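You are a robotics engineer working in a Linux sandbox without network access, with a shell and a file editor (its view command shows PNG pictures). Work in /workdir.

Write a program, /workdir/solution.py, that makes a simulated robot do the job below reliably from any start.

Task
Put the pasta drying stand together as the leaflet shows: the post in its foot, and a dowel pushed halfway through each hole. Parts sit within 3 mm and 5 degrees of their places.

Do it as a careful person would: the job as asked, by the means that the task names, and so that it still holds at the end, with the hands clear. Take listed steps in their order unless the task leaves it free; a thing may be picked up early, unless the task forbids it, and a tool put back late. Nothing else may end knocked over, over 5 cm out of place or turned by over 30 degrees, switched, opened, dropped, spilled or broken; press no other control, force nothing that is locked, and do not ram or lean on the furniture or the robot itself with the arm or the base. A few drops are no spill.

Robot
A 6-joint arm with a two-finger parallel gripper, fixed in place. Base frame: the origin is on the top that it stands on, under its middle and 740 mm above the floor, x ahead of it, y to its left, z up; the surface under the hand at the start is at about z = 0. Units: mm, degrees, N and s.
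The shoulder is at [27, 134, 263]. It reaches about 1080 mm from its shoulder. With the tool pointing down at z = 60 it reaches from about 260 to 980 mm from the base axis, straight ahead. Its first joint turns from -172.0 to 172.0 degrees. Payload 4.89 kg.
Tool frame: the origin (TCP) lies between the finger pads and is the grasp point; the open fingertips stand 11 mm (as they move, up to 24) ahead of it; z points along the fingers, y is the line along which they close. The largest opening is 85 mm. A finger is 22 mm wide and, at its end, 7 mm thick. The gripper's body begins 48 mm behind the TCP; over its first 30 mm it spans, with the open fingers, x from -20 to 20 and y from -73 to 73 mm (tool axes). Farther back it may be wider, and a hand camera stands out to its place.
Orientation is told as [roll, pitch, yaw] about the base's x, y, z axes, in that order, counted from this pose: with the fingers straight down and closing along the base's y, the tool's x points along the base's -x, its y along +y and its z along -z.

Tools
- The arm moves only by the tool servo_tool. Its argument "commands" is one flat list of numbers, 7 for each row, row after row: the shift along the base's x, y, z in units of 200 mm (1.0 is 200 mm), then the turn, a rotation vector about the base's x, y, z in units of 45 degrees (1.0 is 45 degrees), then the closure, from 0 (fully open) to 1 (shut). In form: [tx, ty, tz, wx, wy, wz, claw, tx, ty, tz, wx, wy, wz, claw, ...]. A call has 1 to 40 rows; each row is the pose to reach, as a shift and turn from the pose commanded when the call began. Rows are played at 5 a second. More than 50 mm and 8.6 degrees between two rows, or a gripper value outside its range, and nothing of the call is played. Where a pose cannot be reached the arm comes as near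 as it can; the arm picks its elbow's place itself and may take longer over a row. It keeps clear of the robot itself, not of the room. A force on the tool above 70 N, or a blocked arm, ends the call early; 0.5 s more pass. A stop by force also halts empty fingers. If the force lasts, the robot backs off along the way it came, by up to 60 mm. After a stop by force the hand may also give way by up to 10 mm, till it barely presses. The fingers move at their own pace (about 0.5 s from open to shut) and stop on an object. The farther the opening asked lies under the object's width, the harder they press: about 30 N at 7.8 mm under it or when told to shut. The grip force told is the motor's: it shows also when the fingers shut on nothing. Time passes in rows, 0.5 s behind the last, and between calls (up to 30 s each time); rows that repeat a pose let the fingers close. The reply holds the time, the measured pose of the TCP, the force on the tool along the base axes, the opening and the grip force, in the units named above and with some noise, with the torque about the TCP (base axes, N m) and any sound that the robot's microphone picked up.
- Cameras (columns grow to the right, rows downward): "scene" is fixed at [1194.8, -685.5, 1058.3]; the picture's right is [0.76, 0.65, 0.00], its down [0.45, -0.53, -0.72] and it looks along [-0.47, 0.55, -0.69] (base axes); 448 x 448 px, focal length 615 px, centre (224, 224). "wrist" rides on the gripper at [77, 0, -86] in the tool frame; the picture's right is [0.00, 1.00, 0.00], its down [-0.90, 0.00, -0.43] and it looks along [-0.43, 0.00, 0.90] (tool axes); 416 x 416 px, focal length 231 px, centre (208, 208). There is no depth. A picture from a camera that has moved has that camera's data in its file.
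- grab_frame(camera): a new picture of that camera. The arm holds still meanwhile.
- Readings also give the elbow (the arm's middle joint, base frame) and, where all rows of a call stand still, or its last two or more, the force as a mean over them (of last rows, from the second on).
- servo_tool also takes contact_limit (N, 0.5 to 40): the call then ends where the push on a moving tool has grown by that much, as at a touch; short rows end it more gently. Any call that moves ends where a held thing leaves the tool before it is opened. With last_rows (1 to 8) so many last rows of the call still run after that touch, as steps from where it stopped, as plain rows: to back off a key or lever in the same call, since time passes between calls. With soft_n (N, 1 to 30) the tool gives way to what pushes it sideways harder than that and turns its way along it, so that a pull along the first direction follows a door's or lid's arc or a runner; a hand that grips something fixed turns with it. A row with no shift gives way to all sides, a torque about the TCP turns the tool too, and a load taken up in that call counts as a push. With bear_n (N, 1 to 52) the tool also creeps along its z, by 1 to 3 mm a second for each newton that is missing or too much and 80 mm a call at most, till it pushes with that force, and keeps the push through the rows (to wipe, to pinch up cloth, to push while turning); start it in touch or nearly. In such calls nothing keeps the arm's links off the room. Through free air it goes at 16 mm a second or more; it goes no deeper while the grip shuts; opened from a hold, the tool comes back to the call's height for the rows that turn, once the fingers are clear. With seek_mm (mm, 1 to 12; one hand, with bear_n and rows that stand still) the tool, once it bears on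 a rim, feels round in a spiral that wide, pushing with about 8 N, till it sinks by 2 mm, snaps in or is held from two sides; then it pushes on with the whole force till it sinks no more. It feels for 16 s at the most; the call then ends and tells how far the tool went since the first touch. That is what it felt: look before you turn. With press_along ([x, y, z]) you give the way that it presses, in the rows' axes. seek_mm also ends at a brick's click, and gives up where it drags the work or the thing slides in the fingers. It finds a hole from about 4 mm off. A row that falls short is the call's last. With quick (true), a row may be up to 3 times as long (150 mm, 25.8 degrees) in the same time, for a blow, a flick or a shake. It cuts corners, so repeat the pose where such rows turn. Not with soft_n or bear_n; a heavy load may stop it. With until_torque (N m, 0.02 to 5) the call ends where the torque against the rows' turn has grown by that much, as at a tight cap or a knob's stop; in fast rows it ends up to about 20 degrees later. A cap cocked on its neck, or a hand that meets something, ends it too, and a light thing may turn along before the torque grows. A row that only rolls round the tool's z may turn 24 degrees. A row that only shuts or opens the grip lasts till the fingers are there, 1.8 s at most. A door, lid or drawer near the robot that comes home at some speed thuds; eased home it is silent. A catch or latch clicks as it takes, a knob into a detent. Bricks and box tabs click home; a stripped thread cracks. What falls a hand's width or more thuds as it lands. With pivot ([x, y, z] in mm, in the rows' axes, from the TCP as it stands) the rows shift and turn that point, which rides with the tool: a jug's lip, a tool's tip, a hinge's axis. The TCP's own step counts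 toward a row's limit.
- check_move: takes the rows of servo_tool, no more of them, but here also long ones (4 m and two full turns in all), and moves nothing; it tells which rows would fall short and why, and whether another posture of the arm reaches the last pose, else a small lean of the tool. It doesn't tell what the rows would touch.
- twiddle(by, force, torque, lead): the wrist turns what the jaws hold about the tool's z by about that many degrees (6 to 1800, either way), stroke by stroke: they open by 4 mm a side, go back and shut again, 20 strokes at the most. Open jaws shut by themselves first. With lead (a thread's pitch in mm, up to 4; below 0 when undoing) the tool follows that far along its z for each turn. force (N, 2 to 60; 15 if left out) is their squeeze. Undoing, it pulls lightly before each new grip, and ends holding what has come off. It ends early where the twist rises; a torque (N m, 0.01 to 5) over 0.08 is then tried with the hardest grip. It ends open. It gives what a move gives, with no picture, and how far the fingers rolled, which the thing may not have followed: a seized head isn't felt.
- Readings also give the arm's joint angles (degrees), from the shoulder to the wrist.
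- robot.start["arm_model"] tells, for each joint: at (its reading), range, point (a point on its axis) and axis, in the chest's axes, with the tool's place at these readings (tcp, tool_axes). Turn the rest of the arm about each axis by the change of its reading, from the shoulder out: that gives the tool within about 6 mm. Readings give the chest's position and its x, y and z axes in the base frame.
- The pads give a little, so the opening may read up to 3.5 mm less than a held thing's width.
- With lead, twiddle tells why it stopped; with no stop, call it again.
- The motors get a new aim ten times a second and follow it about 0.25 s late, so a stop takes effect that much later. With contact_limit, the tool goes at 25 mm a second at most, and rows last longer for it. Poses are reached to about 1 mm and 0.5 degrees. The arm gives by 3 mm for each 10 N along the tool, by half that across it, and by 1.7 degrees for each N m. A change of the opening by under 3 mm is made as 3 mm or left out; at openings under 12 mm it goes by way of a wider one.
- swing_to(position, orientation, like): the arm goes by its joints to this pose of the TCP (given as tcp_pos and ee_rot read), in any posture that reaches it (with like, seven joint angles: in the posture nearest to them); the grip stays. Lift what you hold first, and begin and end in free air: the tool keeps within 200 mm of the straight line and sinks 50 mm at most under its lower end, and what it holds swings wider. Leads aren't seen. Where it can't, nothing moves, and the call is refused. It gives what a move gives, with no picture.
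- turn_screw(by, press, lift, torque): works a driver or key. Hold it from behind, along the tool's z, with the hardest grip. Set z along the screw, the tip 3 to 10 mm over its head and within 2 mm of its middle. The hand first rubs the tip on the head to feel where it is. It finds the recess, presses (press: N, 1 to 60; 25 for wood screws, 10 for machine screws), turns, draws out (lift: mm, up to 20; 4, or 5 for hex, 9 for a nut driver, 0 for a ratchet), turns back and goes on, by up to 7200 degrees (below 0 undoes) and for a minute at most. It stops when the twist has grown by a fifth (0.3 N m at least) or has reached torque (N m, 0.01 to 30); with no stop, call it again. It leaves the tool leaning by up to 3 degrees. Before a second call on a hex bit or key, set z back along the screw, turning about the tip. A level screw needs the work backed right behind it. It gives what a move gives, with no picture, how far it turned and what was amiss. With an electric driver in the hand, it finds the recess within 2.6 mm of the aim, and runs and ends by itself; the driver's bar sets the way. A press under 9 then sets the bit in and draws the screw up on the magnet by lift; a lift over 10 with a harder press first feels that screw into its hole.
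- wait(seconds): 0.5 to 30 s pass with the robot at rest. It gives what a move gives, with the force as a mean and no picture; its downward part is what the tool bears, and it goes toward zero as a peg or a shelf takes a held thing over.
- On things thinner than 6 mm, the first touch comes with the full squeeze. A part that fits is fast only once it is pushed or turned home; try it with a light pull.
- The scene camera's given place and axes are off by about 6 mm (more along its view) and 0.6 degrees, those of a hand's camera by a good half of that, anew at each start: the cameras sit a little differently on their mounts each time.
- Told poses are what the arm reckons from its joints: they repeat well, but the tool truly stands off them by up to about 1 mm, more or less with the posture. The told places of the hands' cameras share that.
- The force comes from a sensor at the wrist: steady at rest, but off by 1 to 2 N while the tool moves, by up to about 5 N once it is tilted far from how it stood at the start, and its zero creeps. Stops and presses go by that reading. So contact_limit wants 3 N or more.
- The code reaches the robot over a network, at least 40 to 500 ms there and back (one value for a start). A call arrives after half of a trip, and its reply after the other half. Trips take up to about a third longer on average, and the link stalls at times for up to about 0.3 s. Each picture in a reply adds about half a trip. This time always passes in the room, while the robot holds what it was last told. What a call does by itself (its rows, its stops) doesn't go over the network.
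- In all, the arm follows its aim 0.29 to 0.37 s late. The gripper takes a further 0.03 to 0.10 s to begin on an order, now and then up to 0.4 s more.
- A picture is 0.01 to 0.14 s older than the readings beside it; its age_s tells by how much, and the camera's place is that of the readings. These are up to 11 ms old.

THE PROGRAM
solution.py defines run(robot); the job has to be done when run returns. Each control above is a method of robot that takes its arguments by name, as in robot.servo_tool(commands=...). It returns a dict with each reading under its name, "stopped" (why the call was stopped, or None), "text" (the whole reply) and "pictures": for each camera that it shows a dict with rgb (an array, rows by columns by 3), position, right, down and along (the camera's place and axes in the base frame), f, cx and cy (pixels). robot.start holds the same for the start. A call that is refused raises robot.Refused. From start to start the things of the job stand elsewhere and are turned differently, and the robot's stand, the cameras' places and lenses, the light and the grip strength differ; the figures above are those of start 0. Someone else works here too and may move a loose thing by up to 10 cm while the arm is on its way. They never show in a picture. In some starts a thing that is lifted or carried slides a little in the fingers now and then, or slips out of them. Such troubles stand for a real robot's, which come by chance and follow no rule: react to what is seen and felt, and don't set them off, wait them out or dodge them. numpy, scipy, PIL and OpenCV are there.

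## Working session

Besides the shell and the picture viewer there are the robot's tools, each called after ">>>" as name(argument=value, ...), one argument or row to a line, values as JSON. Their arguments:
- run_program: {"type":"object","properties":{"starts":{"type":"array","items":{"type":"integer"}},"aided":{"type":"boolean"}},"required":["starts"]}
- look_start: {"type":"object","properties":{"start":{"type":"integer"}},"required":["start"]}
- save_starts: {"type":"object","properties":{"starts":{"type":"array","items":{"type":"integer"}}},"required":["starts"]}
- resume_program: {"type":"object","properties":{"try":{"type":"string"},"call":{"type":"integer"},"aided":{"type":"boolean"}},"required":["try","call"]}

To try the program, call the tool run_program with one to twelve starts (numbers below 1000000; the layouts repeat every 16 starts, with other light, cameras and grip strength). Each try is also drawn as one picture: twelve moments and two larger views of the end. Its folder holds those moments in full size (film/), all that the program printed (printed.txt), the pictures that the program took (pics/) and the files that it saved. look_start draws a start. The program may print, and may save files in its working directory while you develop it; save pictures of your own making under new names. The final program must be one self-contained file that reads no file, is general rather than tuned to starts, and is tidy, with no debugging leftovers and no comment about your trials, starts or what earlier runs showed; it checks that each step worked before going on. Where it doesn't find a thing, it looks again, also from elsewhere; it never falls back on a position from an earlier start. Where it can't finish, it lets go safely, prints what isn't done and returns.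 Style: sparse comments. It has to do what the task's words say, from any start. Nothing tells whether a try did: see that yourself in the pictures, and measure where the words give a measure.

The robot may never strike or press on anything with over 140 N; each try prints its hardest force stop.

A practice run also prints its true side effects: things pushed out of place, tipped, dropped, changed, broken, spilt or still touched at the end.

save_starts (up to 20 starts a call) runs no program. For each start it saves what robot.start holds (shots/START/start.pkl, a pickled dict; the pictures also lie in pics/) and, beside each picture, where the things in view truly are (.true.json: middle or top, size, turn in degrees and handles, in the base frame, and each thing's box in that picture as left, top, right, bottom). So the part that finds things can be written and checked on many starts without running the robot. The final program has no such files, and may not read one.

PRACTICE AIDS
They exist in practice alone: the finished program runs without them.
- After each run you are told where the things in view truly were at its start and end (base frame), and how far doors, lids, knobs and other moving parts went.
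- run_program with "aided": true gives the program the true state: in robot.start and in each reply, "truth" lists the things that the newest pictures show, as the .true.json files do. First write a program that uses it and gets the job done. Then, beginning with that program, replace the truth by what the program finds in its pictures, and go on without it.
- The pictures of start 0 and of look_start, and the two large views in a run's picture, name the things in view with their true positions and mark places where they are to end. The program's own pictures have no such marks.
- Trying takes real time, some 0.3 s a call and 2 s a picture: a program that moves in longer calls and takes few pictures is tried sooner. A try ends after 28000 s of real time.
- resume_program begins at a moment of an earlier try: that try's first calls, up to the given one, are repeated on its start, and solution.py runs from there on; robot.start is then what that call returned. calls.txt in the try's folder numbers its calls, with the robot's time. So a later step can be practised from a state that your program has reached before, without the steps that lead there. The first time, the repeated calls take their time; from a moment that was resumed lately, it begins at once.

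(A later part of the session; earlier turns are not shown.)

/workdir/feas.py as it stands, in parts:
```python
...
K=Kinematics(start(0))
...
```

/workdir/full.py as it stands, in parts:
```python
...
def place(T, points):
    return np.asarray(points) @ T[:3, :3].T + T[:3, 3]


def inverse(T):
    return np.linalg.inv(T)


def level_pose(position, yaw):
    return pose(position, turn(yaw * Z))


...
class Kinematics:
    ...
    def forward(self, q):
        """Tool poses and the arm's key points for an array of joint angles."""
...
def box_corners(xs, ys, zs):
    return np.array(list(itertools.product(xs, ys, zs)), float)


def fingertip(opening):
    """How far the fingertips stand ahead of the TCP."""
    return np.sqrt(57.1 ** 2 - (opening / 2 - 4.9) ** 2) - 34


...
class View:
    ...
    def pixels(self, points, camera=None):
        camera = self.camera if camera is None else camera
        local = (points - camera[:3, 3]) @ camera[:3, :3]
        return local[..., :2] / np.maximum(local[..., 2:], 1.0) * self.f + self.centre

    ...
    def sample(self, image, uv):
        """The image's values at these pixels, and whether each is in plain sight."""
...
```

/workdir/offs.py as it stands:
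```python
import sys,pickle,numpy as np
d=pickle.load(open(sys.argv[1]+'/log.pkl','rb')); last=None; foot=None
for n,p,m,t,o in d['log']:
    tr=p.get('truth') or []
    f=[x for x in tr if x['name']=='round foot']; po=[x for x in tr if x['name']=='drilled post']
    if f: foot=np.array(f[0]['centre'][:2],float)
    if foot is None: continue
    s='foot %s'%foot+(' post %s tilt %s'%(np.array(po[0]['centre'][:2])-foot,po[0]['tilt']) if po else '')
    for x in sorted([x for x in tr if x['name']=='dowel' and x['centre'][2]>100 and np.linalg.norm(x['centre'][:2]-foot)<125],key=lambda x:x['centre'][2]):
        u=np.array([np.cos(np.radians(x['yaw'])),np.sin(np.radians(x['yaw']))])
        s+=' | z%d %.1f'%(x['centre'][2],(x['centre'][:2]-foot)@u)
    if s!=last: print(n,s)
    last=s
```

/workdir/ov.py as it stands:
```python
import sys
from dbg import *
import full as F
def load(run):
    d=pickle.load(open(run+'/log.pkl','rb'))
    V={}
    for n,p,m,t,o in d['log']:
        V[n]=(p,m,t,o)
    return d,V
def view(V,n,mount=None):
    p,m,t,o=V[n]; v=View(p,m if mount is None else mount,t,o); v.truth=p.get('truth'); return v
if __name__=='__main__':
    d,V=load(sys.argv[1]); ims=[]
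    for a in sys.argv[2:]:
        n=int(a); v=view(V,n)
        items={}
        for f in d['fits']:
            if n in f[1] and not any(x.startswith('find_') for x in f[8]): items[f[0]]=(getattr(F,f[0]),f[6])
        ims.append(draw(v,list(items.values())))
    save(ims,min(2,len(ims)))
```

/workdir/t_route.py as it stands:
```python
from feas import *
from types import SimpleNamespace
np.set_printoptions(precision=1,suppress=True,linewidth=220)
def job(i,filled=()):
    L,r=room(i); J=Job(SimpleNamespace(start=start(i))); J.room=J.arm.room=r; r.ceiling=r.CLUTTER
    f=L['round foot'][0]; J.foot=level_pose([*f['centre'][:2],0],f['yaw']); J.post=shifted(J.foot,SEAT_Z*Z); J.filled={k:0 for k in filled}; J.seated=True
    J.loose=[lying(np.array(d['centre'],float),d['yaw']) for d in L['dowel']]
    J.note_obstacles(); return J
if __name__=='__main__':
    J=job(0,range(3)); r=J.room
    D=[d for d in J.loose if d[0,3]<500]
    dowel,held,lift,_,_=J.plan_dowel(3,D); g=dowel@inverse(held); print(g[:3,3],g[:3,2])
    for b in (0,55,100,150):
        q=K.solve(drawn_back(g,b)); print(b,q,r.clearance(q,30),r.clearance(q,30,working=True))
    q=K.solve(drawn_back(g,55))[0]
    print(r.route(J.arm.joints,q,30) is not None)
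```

View /workdir/runs/025_start71/film/04_82s.png

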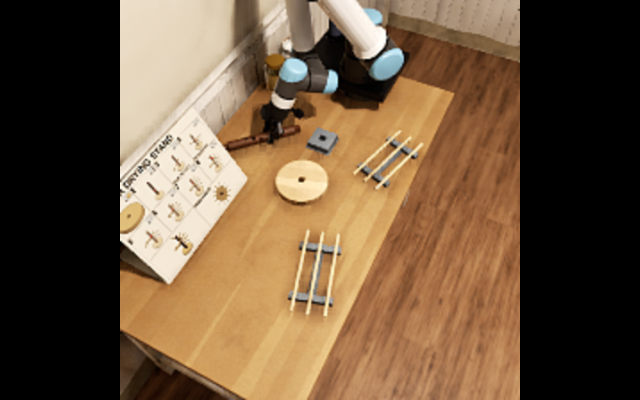

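```bash
cd /workdir; cut -c1-170 runs/025_start73/out.txt | grep -v "fit DISC" | awk '/fit HELD_D/{n++; if(n>2)next} !/fit HELD_D/{n=0} {print}' | grep -v "^ *#1[0-9][0-9] \[" | sed -n 8,140p
```

```text
  > calibrate [] #15 27s
    = {}
> seat_post [] #31 50s
  > take_post [] #31 50s
    > locate_post [] #31 50s
      find_post [34] [ -53.7 -413.4   17. ]ERR [-0.7  0.6  0. ] yaw
    > plan_post [] #34 55s
      > handy_place [] #34 56s
      = [-0.5 11.7 10.2] z [ 0.  -0.8  0.6] [-0.4  0.5 -0.8] aside True
    fit POST [37] share 0.75 moved [ 0.2  0.7 -0. ] [3.2 0.  0.1] ERR [-1.3  0.5  0. ] yaw -151.8/118.2 true -152.0 tilt 90.0 true 90
    fit POST [34, 37] share 0.71 moved [-0.2 -1.3  0.8] [ 0.2 -0.1 -1.2] ERR [-1.6  1.2 -1.2] yaw -151.9/118.1 true -152.0 tilt 90.3 true 90
    > take [34.0] #37 64s
      #38 [ -44.  -420.4   53.9] F [-0.4 -1.6 -1. ] w 45.9 T [0.15, -0.04, -0.15]
      #39 [ -57.5 -403.4   27.6] F [-0.1 -1.9  1.4] w 46.5 T [0.26, -0.11, -0.16]
      #40 [ -57.2 -403.4   28. ] F [ 0.6 -1.6  3.4] w 33.7 T [0.08, -0.18, -0.19]
      #41 [ -43.2 -420.6   93.3] F [-0.8 -1.6 -2.2] w 33.7 T [0.19, -0.09, -0.23]
    > let_go [] #43 90s
      > release [46] #45 98s
    > locate_post [] #47 101s
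      find_post [50] [  23.2 -740.7   17. ]ERR [-0.8 -0.7  0. ] yaw
    > plan_post [] #50 106s
      = [-0.2  8.9 24.1] z [ 0.  -0.9 -0.4] [-0.1  0.4 -0.9] aside False
    fit POST [53] share 0.66 moved [0.4 0.4 0. ] [ 1.6  0.  -0. ] ERR [-0.3 -1.1  0. ] yaw 8.1/-81.9 true 8.0 tilt 90.0 true 90
    fit POST [50, 53] share 0.73 moved [-0.2 -0.3 -0.1] [ 0.4  0.  -0.7] ERR [-0.5 -0.9 -0.3] yaw 8.1/-81.9 true 8.0 tilt 90.4 true 90
    > take [34.0] #53 113s
      #54 [  28.6 -779.9   57.2] F [-1.4 -1.  -0.4] w 45.9 T [0.02, -0.2, -0.1]
      #55 [  27.  -764.6   25.2] F [-0.8 -1.6 -0.1] w 45.9 T [0.17, -0.16, -0.12]
      #56 [  27.2 -764.9   26.2] F [-1.  -1.9  1.8] w 33.7 T [0.11, -0.06, -0.06]
      #57 [  28.  -780.3   97. ] F [-0.8 -1.1 -1.9] w 33.7 T [0.11, -0.12, -0.13]
  > look_at_held_post [] #59 125s
    fit POST [59] share 0.41 moved [-0.5  0.1  0.1] [-5.7 -0.1  3.4] ERR [ 1.  -1.6  0.4] yaw 29.8/-60.4 true 30.0 tilt 84.2 true 85
  fit FOOT [59] share 0.90 moved [ 0.1  0.3 -0. ] [-0.  0. -1.] ERR [ 0.4  0.1 -0.5] yaw -6.3/-137.0 true 83.0 tilt 0.0 true 0
  > look_at_held_post [] #61 136s
    fit POST [61] share 0.48 moved [-0.1 -1.7  1.1] [ 0.9  0.1 -0.5] ERR [-1.9  0.2  2.4] yaw -95.9/178.6 true -94.0 tilt 1.1 true 1
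  > lower_post [] #61 136s
    #62 [ 151.5 -532.2  205.5] F [ 1.3 -2.1 -2.7] w 33.7 T [0.13, 0.14, -0.27]
    #63 [ 151.7 -532.2  201.8] F [ 1.6 -1.9 -3.1] w 33.7 T [0.13, 0.19, -0.27]
    #64 STOP stopped in row 4: the force on the tool changed by as much as was asked; the commanded pose now lies on the row's line, as far along as the tool got ['tcp_po
    #65 [ 146.4 -535.6  195. ] F [ 0.7 -1.2  4.9] w 33.7 T [0.36, -0.04, -0.31]
    #66 [ 146.  -534.8  194.8] F [0.  0.2 4.9] w 33.7 T [0.39, 0.18, -0.24]
    = False
  > look_at_held_post [] #69 174s
    fit POST [69] share 0.46 moved [-0.8 -2.1  2.2] [2.9 0.6 5.8] ERR [-1.9  0.2  2.9] yaw -89.7/-177.4 true -90.0 tilt 2.9 true 3
  > lower_post [] #69 174s
    #70 [ 153.7 -533.4  202.3] F [ 1.  -2.1 -2.5] w 33.7 T [0.12, 0.05, -0.29]
    #71 [ 153.6 -533.3  199.3] F [ 1.3 -1.8 -2.6] w 33.7 T [0.1, 0.11, -0.25]
    #72 STOP stopped in row 4: the force on the tool changed by as much as was asked; the commanded pose now lies on the row's line, as far along as the tool got ['tcp_po
    #73 STOP stopped in row 5: it sank and bears again, or is held from two sides; the commanded pose is now the measured one ['tcp_pos: [151.1, -535.8, 171.7]', 'ft_forc
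    = True
  > release [52] #73 192s
  > check_stand [(0, 3)] #75 196s
    fit SEATED_POST [78, 80] share 0.94 moved [-0.3  0.2 -0. ] [-0.1 -0.1  0. ] ERR [-0.4 -0.3 -0.5] yaw -95.3/132.9 true -96.0 tilt 0.1 true 0
> fill_hole [0] #80 202s
  > insert_dowel [0] #80 202s
    > take_dowel [0] #80 202s
      > locate_dowel [0] #80 202s
        > plan_dowel [0] #81 203s
          = [ 181.2 -225.8   21. ] ((180, 12), 130) draw [0. 0. 2.]
        find_dowels [83] [ 274.5 -236.7   21. ]ERR [ 1.5 -1.7 -0. ] yaw | [ 181.9 -225.7   21. ]ERR [-0.1 -0.7 -0. ] yaw | [ 226.7 -229.8   21. ]ERR [ 0.7  0.2 -0. ] yaw
        > plan_dowel [0] #83 208s
          = [ 181.9 -225.7   21. ] ((180, 12), 130) draw [0. 0. 2.]
      fit HELD_DOWEL [87] share 0.63 moved [ 2.7 -0.   0. ] [-0.   0.  -0.1] ERR [0.2 2.1 0. ] yaw 173.7/83.7 true 84.0 tilt 90.0 true 8
      > take [10.0] #87 216s
        #88 [ 181.1 -291.9   65.8] F [-0.6 -2.1  0.2] w 30.0 T [0.21, -0.11, -0.09]
        #89 [ 178.  -276.9   34.1] F [-0.5 -2.1  0.9] w 30.0 T [0.14, -0.14, -0.09]
        #90 [ 178.  -277.2   34.3] F [-0.5 -2.3  1. ] w 9.9 T [0.22, -0.12, -0.09]
        #91 [ 178.1 -277.4  109.7] F [-0.4 -1.1  0. ] w 9.9 T [0.08, -0.11, -0.11]
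    > aim [0, 180, 12] #91 225s
      fit HELD_DOWEL [93] share 0.82 moved [-0.4 -0.2 -2.5] [ 0.1 -0.4  0. ] ERR [-0.1 -0.   0.5] yaw -177.6/84.5 true 85.0 tilt 91.7 true 11
      fit SEATED_POST [93] share 0.83 moved [0.  0.2 1.3] [-0.  0.  0.] ERR [-0.8 -0.3  0.8] yaw -95.3/144.9 true -96.0 tilt 0.1 true 0
    > push [12, -24, 130.0] #94 234s
      #95 [ 125.9 -737.8  149. ] F [-1.  -2.   0.1] w 9.9 T [0.19, -0.17, -0.15]
      #96 [ 127.2 -728.3  147.9] F [-0.5 -1.9 -0.3] w 9.9 T [0.24, -0.15, -0.1]
      #97 [ 127.5 -718.6  147.6] F [-0.5 -1.6 -1. ] w 9.9 T [-0.03, -0.06, -0.1]
      #98 [ 128.5 -708.1  147.3] F [-1.2 -1.4 -0.7] w 9.9 T [0.0, -0.19, -0.11]
      #99 [ 129.5 -697.7  147. ] F [-0.8 -2.  -0.7] w 9.9 T [0.13, -0.13, -0.13]
      = 130.0
    > leave_dowel [0, 180, 130.0] #110 270s
      > release [24] #110 270s
  > centre_dowel [0] #112 273s
    > check_stand [] #112 273s
      fit SEATED_POST [115] share 0.40 moved [ 0.1  0.1 -0. ] [-0.4  0.9 -0. ] ERR [ 2.   0.8 -0.6] yaw -95.3/24.9 true -96.0 tilt 1.0 true 0
    > measure_dowel [0] #115 279s
      fit DOWEL [115] share 0.70 moved [-0.  -0.1 -0. ] [-0.   0.  -0.8] ERR [ 2.7  1.6 -1.4] yaw -155.2/-96.1 true 84.0 tilt 89.5 true 9
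      = {0: 1.5}
    > shift_dowel [0] #115 279s
      > grip_in_place [24] #115 279s
      > push [0, np.float64(131.49732110959516), 130.0] #119 288s
        = 130.0
      > leave_dowel [0, 0, 130.0] #122 293s
        > release [24] #122 293s
    > check_stand [] #124 297s
      fit SEATED_POST [127] share 0.89 moved [-0.2 -0.1 -0. ] [-0.  -0.2 -0. ] ERR [-0.6 -0.5 -0.5] yaw -95.3/178.7 true -96.0 tilt 0.2 true 0
    > measure_dowel [0] #127 301s
      fit DOWEL [127] share 0.54 moved [-0.   0.2 -0. ] [ 0.   0.  -0.6] ERR [-0.3 -2.5 -1.3] yaw -0.8/-95.9 true 84.0 tilt 90.0 true 9
      = {0: -2.5}
    > shift_dowel [0] #127 301s
      > grip_in_place [24] #127 301s
      > push [0, np.float64(127.50011994103083), 130.0] #131 310s
        = 130.0
      > leave_dowel [0, 0, 130.0] #134 316s
        > release [24] #134 316s
    > check_stand [] #136 319s
      fit SEATED_POST [139] share 0.91 moved [-0.2 -0.1 -0. ] [-0.1 -0.3  0. ] ERR [-0.2 -0.1 -0.5] yaw -95.3/165.1 true -96.0 tilt 0.3 true 0
    > measure_dowel [0] #139 324s
      fit DOWEL [139] share 0.67 moved [ 0.   0.2 -0. ] [ 0.  -0.  -0.1] ERR [ 0.1  0.8 -1.3] yaw -15.4/-95.4 true 85.0 tilt 90.0 true 9
      = {0: 1.0}
> fill_hole [1] #139 324s
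  > insert_dowel [1] #139 324s
    > take_dowel [1] #139 324s
      > locate_dowel [1] #139 324s
        > plan_dowel [1] #140 325s
          = [ 271.2 -788.3   21. ] ((180, 0), 75) draw [0. 0. 2.]
        find_dowels [142] [ 176.2 -773.    21. ]ERR [ 0.2 -0.  -0. ] yaw | [ 267.  -788.3   21. ]ERR [-0.  -0.3 -0. ] yaw | [ 220.1 -780.4   21. ]ERR [ 0.1 -0.4 -0. ] yaw
        > plan_dowel [1] #142 329s
          = [ 267.  -788.3   21. ] ((180, 0), 75) draw [0. 0. 2.]
      fit HELD_DOWEL [147] share 0.86 moved [ 1.9  0.1 -0. ] [-0.  0. -0.] ERR [ 0.2  1.5 -0. ] yaw -9.5/80.5 true 81.0 tilt 90.0 true 8
      > take [10.0] #147 339s
    > aim [1, 180, 0] #151 346s
      fit HELD_DOWEL [155] share 0.20 moved [ 0.4 -0.3  0.3] [-0.2 -3.9 -0. ] ERR [-0.6  0.8  1.8] yaw 117.8/115.0 true 115.0 tilt 88.0 true 17
      fit HELD_DOWEL [155] share 0.20 moved [ 0.4 -0.3  0.3] [-0.2 -4.  -0. ] ERR [ 1.1 -2.8  1.6] yaw 117.7/115.0 true 115.0 tilt 87.9 true 17
      !! the dowel has shifted in the fingers
    !! the dowel has shifted in the fingers
  !! the dowel has shifted in the fingers
> let_go [] #155 367s
  > release [30] #159 391s
> fill_hole [1] #161 395s
  > insert_dowel [1] #161 395s
    > take_dowel [1] #161 395s
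      > locate_dowel [1] #161 395s
        > plan_dowel [1] #162 396s
          = [ 267.  -788.3   21. ] ((180, 0), 75) draw [0. 0. 2.]
        find_dowels [164] [ 267.2 -787.3   21. ]ERR [ 0.2 -0.3 -0. ] yaw | [ 176.6 -772.1   21. ]ERR [-0.4  0.9  0. ] yaw | [ 221.6 -780.    21. ]ERR [-0.4  0.  -0. ] yaw
```

```bash
cd /workdir; python offs.py runs/025_start78 | tail -22;  cut -c1-170 runs/025_start78/out.txt | grep -v "fit DISC" | awk '/fit HELD_D/{n++; if(n>1)next} !/fit HELD_D/{n=0} {print}' | sed -n '/> fill_hole \[3\]/,$p' | tail -110
```

```text
1 foot [ 533. -296.] post [247. -49.] tilt 90
66 foot [ 533. -296.] post [199. -42.] tilt 105
73 foot [ 533. -296.] post [313. -69.] tilt 90
82 foot [ 533. -296.] post [124.  34.] tilt 137
89 foot [ 533. -296.] post [313. -69.] tilt 90
100 foot [ 533. -296.] post [  76. -123.] tilt 53
102 foot [ 533. -296.] post [0. 0.] tilt 0
110 foot [ 534. -295.] post [-1.  0.] tilt 2
119 foot [ 532. -297.] post [1. 0.] tilt 0
153 foot [ 532. -297.] post [1. 1.] tilt 0 | z128 0.4
186 foot [ 532. -297.] post [1. 0.] tilt 0 | z128 -0.9 | z151 42.7
200 foot [ 532. -297.] post [0. 1.] tilt 0 | z128 -0.9 | z152 -1.0
233 foot [ 533. -298.] post [0. 0.] tilt 0 | z128 -0.9 | z152 -1.0 | z175 44.8
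247 foot [ 533. -298.] post [0. 0.] tilt 0 | z128 -0.9 | z152 -2.0 | z176 0.8
278 foot [ 533. -298.] post [0. 0.] tilt 0 | z128 -0.9 | z152 -0.8 | z176 -2.1 | z199 44.9
293 foot [ 533. -298.] post [0. 0.] tilt 0 | z128 -0.9 | z152 -0.8 | z176 -2.1 | z200 -0.4
327 foot [ 533. -298.] post [0. 0.] tilt 0 | z128 -1.0 | z152 -1.0 | z176 -1.4 | z200 -4.1 | z224 -3.1
340 foot [ 533. -298.] post [0. 0.] tilt 0 | z128 -1.0 | z152 -1.0 | z176 -1.4 | z200 -4.4 | z224 0.0
    > aim [3, 180, 0] #258 554s
      fit HELD_DOWEL [260] share 0.94 moved [ 0.1  0.1 -1.1] [ 0.1 -0.1  0. ] ERR [ 0.1 -0.1 -0.8] yaw -23.0/159.4 true -20.0 tilt 92.2 true 8
      fit SEATED_POST [260] share 0.88 moved [0.  0.3 0.7] [-0.3  0.  -0. ] ERR [-0.5  0.   0.2] yaw -110.8/-56.7 true -111.0 tilt 0.1 true 0
    > push [0, -24, 85] #261 562s
      #262 [ 694.  -359.5  220.1] F [ 0.2  0.  -1.3] w 9.6 T [0.01, 0.04, -0.04]
      #263 [ 684.3 -355.7  219.7] F [ 0.5 -0.4 -1.2] w 9.6 T [0.06, 0.05, -0.08]
      #264 [ 674.8 -352.1  219.4] F [ 0.1 -0.2 -0.8] w 9.6 T [0.04, -0.01, -0.06]
      #265 [ 665.5 -348.6  218.5] F [-0.1 -0.  -0.2] w 9.6 T [0.04, 0.06, -0.06]
      #266 [ 656.1 -345.2  218.7] F [ 0.3 -0.3 -1.5] w 9.6 T [0.07, 0.01, -0.06]
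      #267 [ 647.5 -341.3  217.8] F [ 0.5 -0.2 -1.5] w 9.6 T [0.07, 0.05, -0.05]
      #268 [ 638.3 -337.9  217.4] F [ 0.3  0.1 -1.7] w 9.6 T [0.01, -0.05, -0.05]
      #269 [ 622.5 -332.2  216.7] F [ 0.1 -0.  -1.3] w 9.6 T [0.01, -0.01, -0.05]
      #270 [ 607.4 -326.7  216.9] F [ 0.4 -0.3 -0.9] w 9.6 T [0.04, 0.01, -0.06]
      #271 [ 592.5 -320.4  216.2] F [ 0.3 -0.2 -1.2] w 9.6 T [0.05, 0.01, -0.04]
      #272 [ 586.1 -318.7  215.5] F [ 0.2 -0.1 -1.4] w 9.6 T [0.06, 0.02, -0.07]
      #273 [ 592.4 -320.5  214.1] F [ 0.1  0.2 -1. ] w 9.6 T [-0.01, -0.01, -0.04]
      = 85
    > leave_dowel [3, 180, 85] #273 587s
      > release [24] #273 587s
  > centre_dowel [3] #275 590s
    > check_stand [] #275 590s
      fit SEATED_POST [278] share 0.61 moved [-0.   0.1 -0. ] [ 0.1  0.  -0. ] ERR [ 0.1  0.4 -0.5] yaw -110.8/-69.6 true -110.0 tilt 0.1 true 0
    > measure_dowel [3] #278 594s
      fit DOWEL [278] share 0.51 moved [-0.  -0.2  0. ] [-0.   0.  -0.5] ERR [-0.  -0.2 -1.5] yaw 157.1/-21.3 true -21.0 tilt 91.5 true 9
      = {0: 0.7, 1: -0.5, 2: 0.2, 3: 44.0}
    > shift_dowel [3] #278 594s
      > grip_in_place [24] #278 594s
        #279 [ 543.3 -326.5  425.3] F [ 0.  -0.6 -0. ] w 24.0 T [0.1, -0.01, -0.04]
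        #280 [ 699.6 -361.1  255.3] F [ 0.4 -0.4 -1.2] w 24.0 T [0.07, 0.06, -0.05]
        #281 [ 682.4 -354.7  209. ] F [-0.  -0.  -0.9] w 24.0 T [0.02, -0.04, -0.05]
        #282 [ 682.4 -354.8  209. ] F [-0.  -0.1 -0.8] w 9.6 T [-0.01, -0.03, -0.03]
      > push [0, np.float64(86.01674767884462), 130.0] #282 602s
        #283 [ 681.2 -353.6  218.3] F [ 0.1 -0.2 -1.4] w 9.6 T [0.04, -0.04, -0.07]
        #284 [ 666.5 -348.6  217.9] F [ 0.3 -0.4 -1.5] w 9.6 T [0.05, -0.04, -0.06]
        #285 [ 651.4 -342.3  216.8] F [ 0.4 -0.4 -2. ] w 9.6 T [0.0, -0.14, -0.06]
        #286 [ 636.6 -337.2  216.3] F [ 0.2 -0.  -1.7] w 9.6 T [0.0, -0.08, -0.06]
        #287 [ 634.7 -336.3  216.1] F [ 0.5  0.1 -1.4] w 9.6 T [-0.03, 0.02, -0.03]
        #288 [ 640.4 -338.2  212.1] F [-0.2 -0.1 -0.4] w 9.6 T [0.01, 0.02, -0.02]
        = 130.0
      > leave_dowel [3, 180, 130.0] #288 618s
        > release [24] #288 618s
    > check_stand [] #290 621s
      fit SEATED_POST [293] share 0.57 moved [-0.  0. -0.] [-0.2  0.  -0. ] ERR [ 0.4  1.  -0.5] yaw -110.9/83.9 true -110.0 tilt 0.2 true 0
    > measure_dowel [3] #293 625s
      fit DOWEL [293] share 0.54 moved [-0.  -0.3  0. ] [-0.   0.  -0.2] ERR [ 0.4 -0.1 -1.3] yaw -96.7/-21.1 true -21.0 tilt 89.9 true 9
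      = {0: 0.7, 1: -0.5, 2: 0.2, 3: -0.8}
> fill_hole [4] #293 625s
  > insert_dowel [4] #293 625s
    > take_dowel [4] #293 625s
      > locate_dowel [4] #293 625s
        > plan_dowel [4] #294 626s
          = [ 267.7 -349.1   21. ] ((0, 0), 130) draw [0. 0. 2.]
        find_dowels [296] [ 270.3 -396.9   21. ]ERR [-0.7  0.1 -0. ] yaw | [ 268.3 -350.7   21. ]ERR [-0.7  0.3 -0. ] yaw
        > plan_dowel [4] #296 631s
          = [ 268.3 -350.7   21. ] ((0, 0), 130) draw [0. 0. 2.]
      fit HELD_DOWEL [299] share 0.81 moved [2.6 0.2 0. ] [-0.  0. -0.] ERR [-3.2  0.1 -0. ] yaw 2.4/-177.6 true 2.0 tilt 90.0 true 9
      > take [10.0] #299 638s
        #300 [ 334.8 -348.    66.6] F [ 0.3 -0.3 -0.9] w 30.4 T [0.07, 0.07, -0.06]
        #301 [ 320.6 -348.7   34.3] F [ 0.2 -0.4 -0.6] w 30.4 T [0.05, 0.0, -0.06]
        #302 [ 319.7 -349.7   34.3] F [ 0.3 -0.3 -0.7] w 9.9 T [0.07, 0.07, -0.07]
        #303 [ 319.3 -348.9  109.5] F [ 0.2 -0.1 -1. ] w 9.9 T [0.04, 0.03, -0.08]
    > aim [4, 0, 0] #303 645s
      fit HELD_DOWEL [306] share 0.92 moved [-0.4  0.  -2.1] [ 0.1 -0.4  0. ] ERR [0.6 0.  0.1] yaw -178.8/9.2 true -171.0 tilt 91.9 true 12
      fit SEATED_POST [306] share 0.83 moved [ 0.  -0.3  1.1] [ 0.3  0.  -0. ] ERR [0.6 0.  0.6] yaw -110.9/-44.1 true -110.0 tilt 0.1 true 0
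    > push [0, -24, 130.0] #307 660s
      #308 [ 330.8 -331.   244.1] F [-0.3 -1.1  0.4] w 9.9 T [0.12, 0.01, 0.02]
      #309 [ 340.4 -329.3  244.7] F [-0.4 -1.2  0.3] w 9.9 T [0.17, -0.02, 0.05]
      #310 [ 350.3 -327.8  243.4] F [-0.1 -1.3  0.5] w 9.9 T [0.14, 0.06, 0.05]
      #311 [ 360.4 -326.   243.2] F [-0.4 -1.2  0.5] w 9.9 T [0.17, 0.07, 0.06]
      #312 [ 369.9 -324.7  243. ] F [-0.3 -1.1  0.5] w 9.9 T [0.12, 0.05, 0.04]
      #313 [ 380.4 -323.   242.9] F [-0.2 -1.4  0.4] w 9.9 T [0.17, 0.06, 0.04]
      #314 [ 390.  -320.2  242.9] F [-0.3 -1.3  0.4] w 9.9 T [0.14, 0.04, 0.05]
      #315 [ 406.1 -318.8  241.8] F [-0.3 -1.3 -0.1] w 9.9 T [0.14, 0.05, 0.06]
      #316 [ 421.  -316.   241.4] F [ 0.1 -1.2  0.2] w 9.9 T [0.15, 0.13, 0.06]
      #317 [ 437.5 -313.4  240.7] F [-0.5 -1.3  0.7] w 9.9 T [0.17, -0.25, 0.05]
      #318 [ 453.  -311.1  240.1] F [-0.7 -1.   1.8] w 9.6 T [0.11, -0.07, 0.06]
      #319 [ 469.2 -308.6  239.9] F [-0.5 -1.3 -0.3] w 9.6 T [0.18, 0.0, 0.06]
      #320 [ 484.3 -306.3  239.6] F [-0.3 -1.3  0.2] w 9.6 T [0.14, 0.03, 0.04]
      #321 [ 490.2 -305.2  239.4] F [-0.2 -1.2  0.5] w 9.6 T [0.16, 0.04, 0.06]
      #322 [ 481.9 -306.8  237.6] F [ 0.4 -1.2 -0.2] w 9.6 T [0.14, 0.13, 0.05]
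      = 130.0
    > leave_dowel [4, 0, 130.0] #322 690s
      > release [24] #322 690s
  > centre_dowel [4] #324 694s
    > check_stand [] #324 694s
      fit SEATED_POST [327] share 0.47 moved [-0.  0. -0.] [-0.1 -0.1  0. ] ERR [-0.7 -0.5 -0.5] yaw -110.8/148.4 true -110.0 tilt 0.2 true 0
    > measure_dowel [4] #327 697s
      fit DOWEL [327] share 0.20 moved [ 0.  -0.2 -0. ] [-0.  -0.   0.1] ERR [-3.9 -1.6 -1.4] yaw -30.8/9.3 true -171.0 tilt 89.9 true 9
      = {0: 0.7, 1: -0.5, 2: 0.2, 3: -0.8, 4: 4.0}
    > shift_dowel [4] #327 697s
      > grip_in_place [24] #327 697s
        #328 [ 535.9 -272.3  437.4] F [-0.4 -0.6 -0.9] w 23.7 T [0.07, -0.03, -0.03]
        #329 [ 616.7 -284.4  350.5] F [-0.6  0.1 -0.5] w 23.7 T [-0.01, -0.09, -0.02]
        #330 [ 667.1 -276.7  284.7] F [ 0.1 -0.4 -0.9] w 23.7 T [0.06, 0.02, -0.06]
        #331 [ 649.4 -279.3  237.1] F [-0.1 -0.  -0.7] w 23.7 T [-0.01, -0.05, -0.02]
        #332 [ 649.5 -279.2  237. ] F [ 0.1 -0.1 -0.6] w 9.6 T [0.06, -0.02, -0.06]
      > push [0, np.float64(126.00053345127374), 130.0] #332 709s
        #333 [ 649.  -279.2  241. ] F [ 0.2 -0.3 -1.3] w 9.6 T [0.06, -0.07, -0.05]
        #334 [ 638.1 -281.2  240.9] F [ 0.4 -0.2 -0.3] w 9.6 T [0.01, 0.13, -0.05]
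        #335 [ 646.1 -280.   237.4] F [-0.2 -0.2 -0.4] w 9.6 T [0.01, -0.07, -0.02]
        = 130.0
      > leave_dowel [4, 180, 130.0] #335 716s
        > release [24] #335 716s
    > check_stand [] #337 719s
      fit SEATED_POST [340] share 0.49 moved [-0.  0. -0.] [-0.3  0.2 -0. ] ERR [ 1.   1.9 -0.5] yaw -110.8/56.0 true -110.0 tilt 0.4 true 0
    > measure_dowel [4] #340 722s
      fit DOWEL [340] share 0.38 moved [-0.  -0.1  0. ] [-0.  0. -2.] ERR [ 1.3  2.2 -1.3] yaw -124.1/7.2 true -171.0 tilt 90.3 true 9
      = {0: 0.7, 1: -0.5, 2: 0.2, 3: -0.8, 4: -0.0}
    !! the dowel was not seen in its hole
  !! the dowel was not seen in its hole
```

```bash
cd /workdir; python ov.py runs/025_start78 102 110 327 340; cp view/a.png view/b.png;  python ov.py runs/025_start73 59 61 115 127
```

```text
(no output)
```

View /workdir/view/b.png

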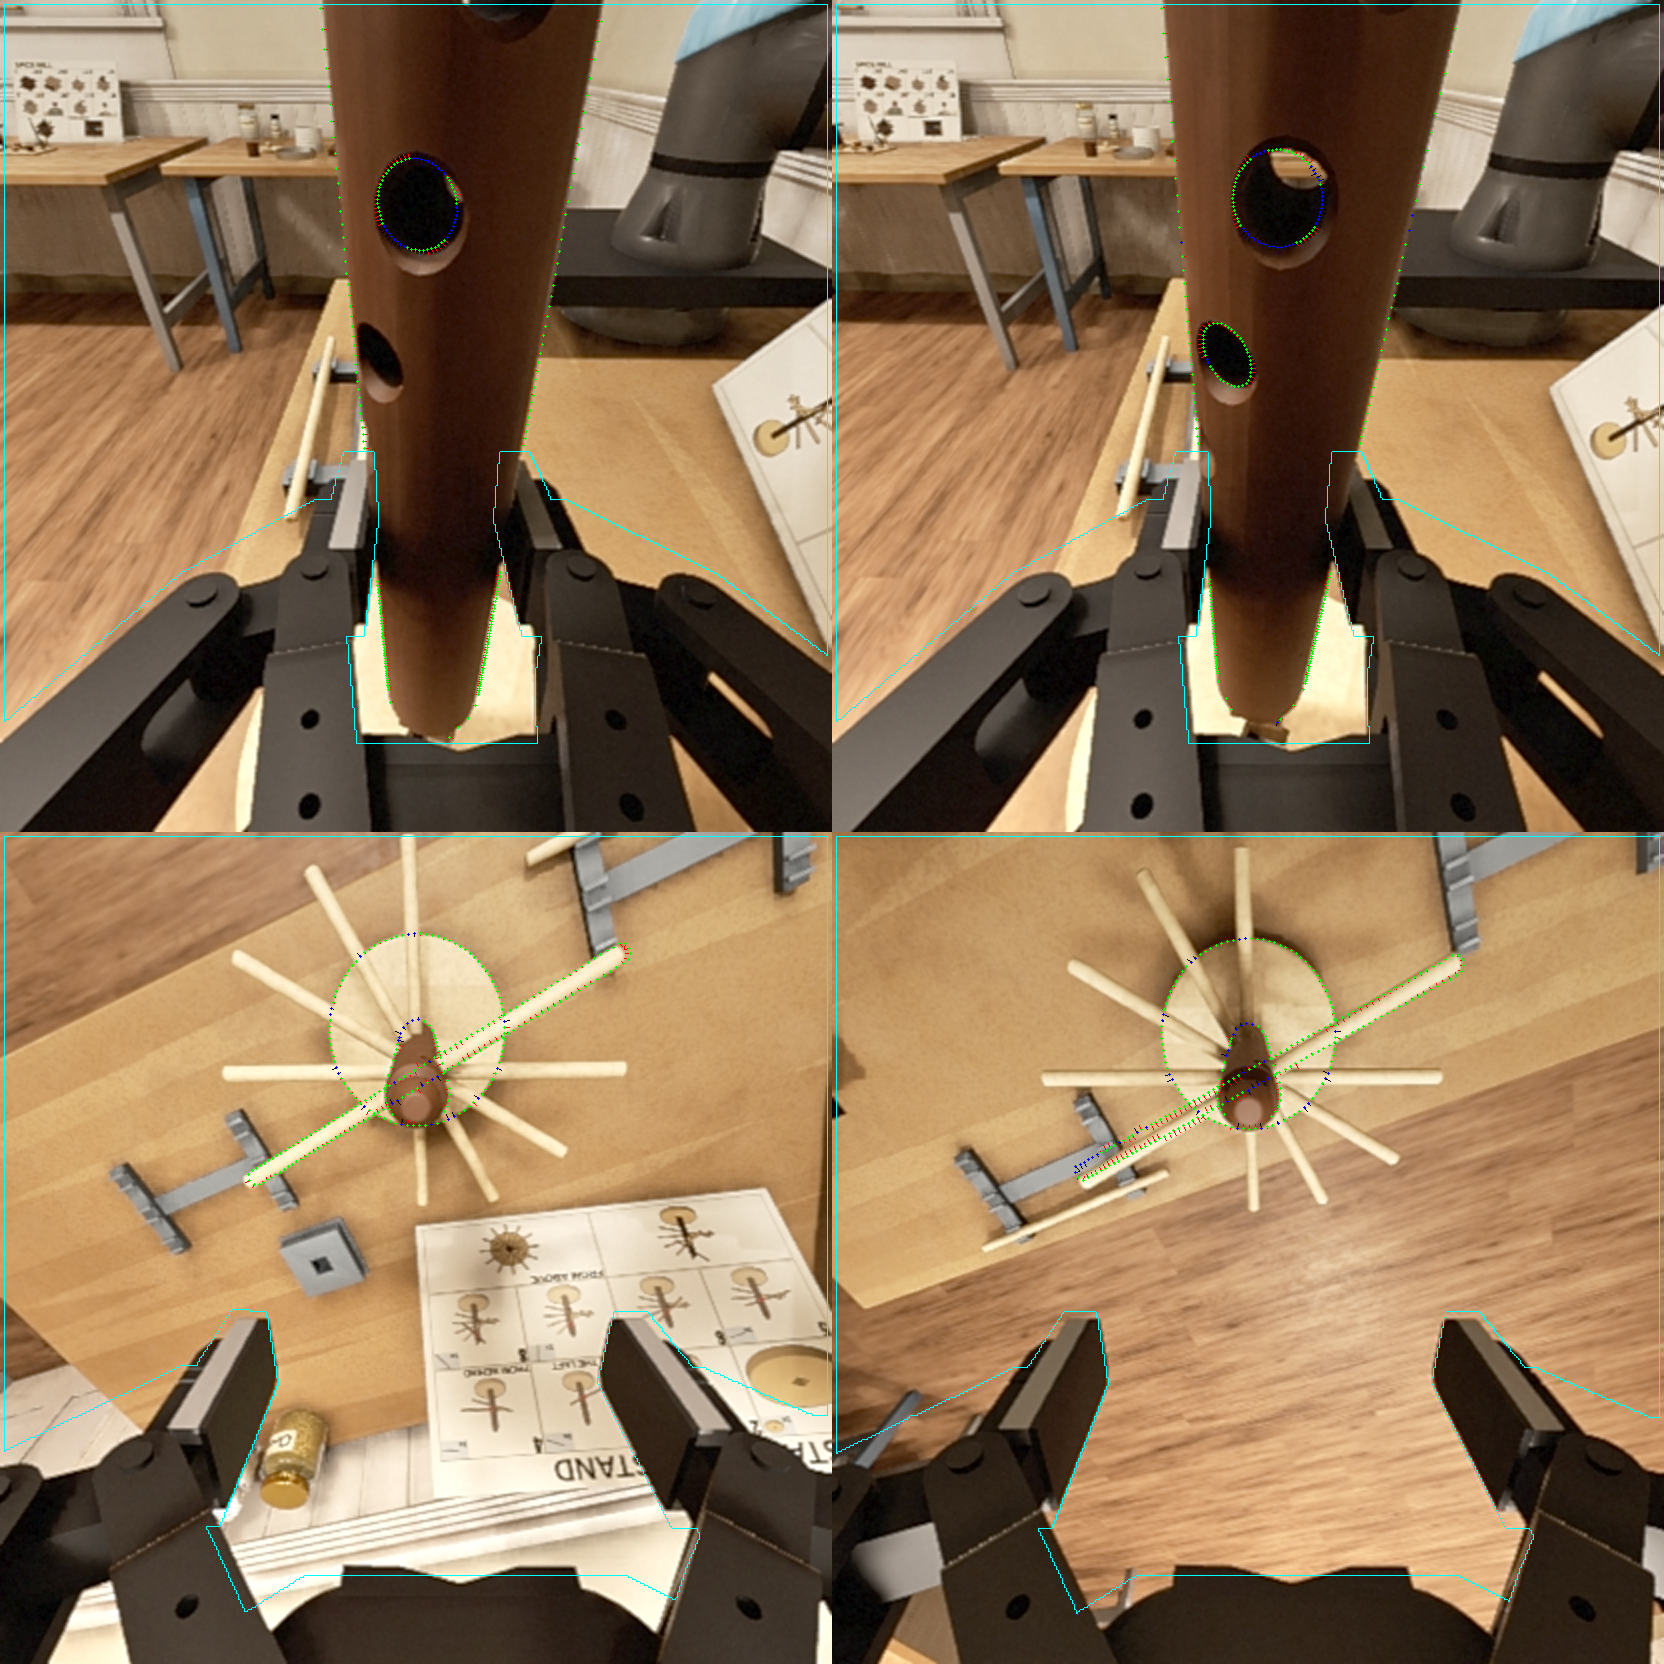

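View /workdir/view/a.png

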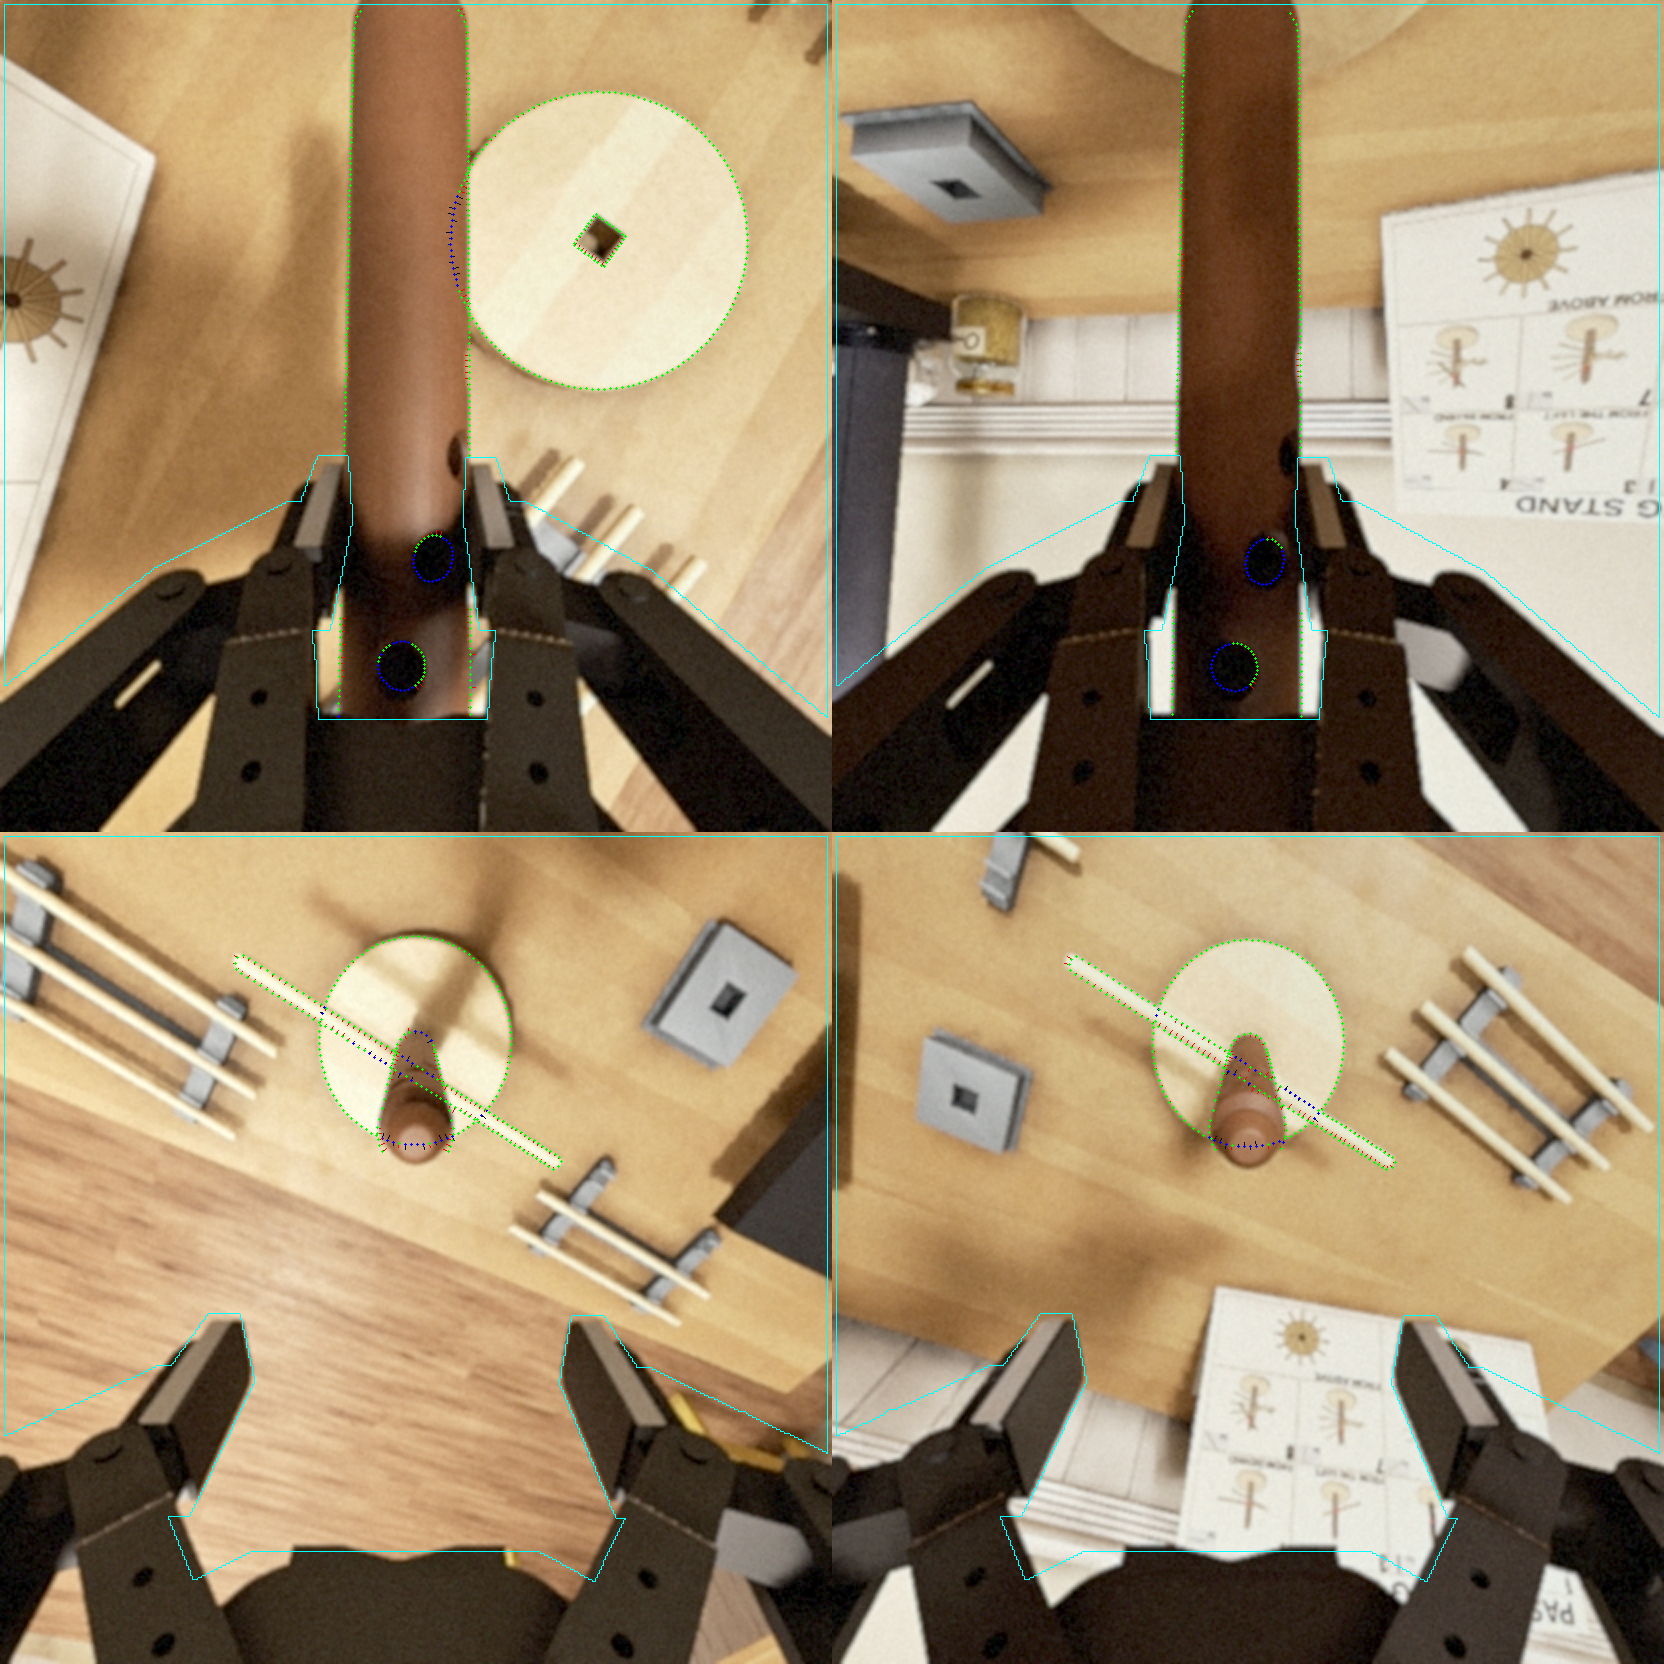

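```bash
cd /workdir; cat > t_spine.py <<'E'
from t_route import *
from ov import load,view
import cv2
q=np.array([13.5, 54.1, 96.2, 180.6, 117.0, -18.0]); T=K.forward(q)[0][0]; T[:3,3]=[767.6,194.9,35.7]
D=level_pose((822,202,0),17)
print(D[:3,:3].T@T[:3,:3])
tips=box_corners((-11,11),(-22,-15,15,22),(fingertip(30),))
print(place(inverse(D)@T,tips))
# top views of the rest at several heights
d,V=load('runs/025_start71'); vs=[view(V,n) for n in (102,135,139,106)]
rows=[]
for z in (6,10,16):
    r=[]
    for v in vs:
        xs,ys=np.meshgrid(np.arange(-110,110,.5),np.arange(-70,70,.5)); P=place(D,np.stack([xs,ys,0*xs+z],-1))
        im,_=v.sample(v.rgb,v.pixels(P)); im=im.astype(np.uint8).copy()
        for y in (-10,10): im[int((y+70)*2),::4]=(255,0,0)
        for x in (-70,-50,50,70): im[::4,int((x+110)*2)]=(0,0,255)
        r.append(im)
    rows.append(np.hstack(r))
cv2.imwrite('view/a.png',np.vstack(rows)[...,::-1])
print([place(inverse(D),v.eye) for v in vs])
E
python t_spine.py
```

```text
[[-0.91  0.    0.42]
 [-0.22  0.85 -0.48]
 [-0.36 -0.53 -0.77]]
[[-34.84 -17.8   34.2 ]
 [-34.82 -11.86  30.5 ]
 [-34.73  13.6   14.64]
 [-34.71  19.54  10.94]
 [-54.79 -22.65  26.31]
 [-54.77 -16.71  22.61]
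 [-54.69   8.75   6.75]
 [-54.67  14.7    3.04]]
[array([-22.14,  35.1 , 338.59]), array([-24.18, -13.68, 339.4 ]), array([-182.  ,   60.06,  111.71]), array([-181.41,   93.08,  119.49])]
```

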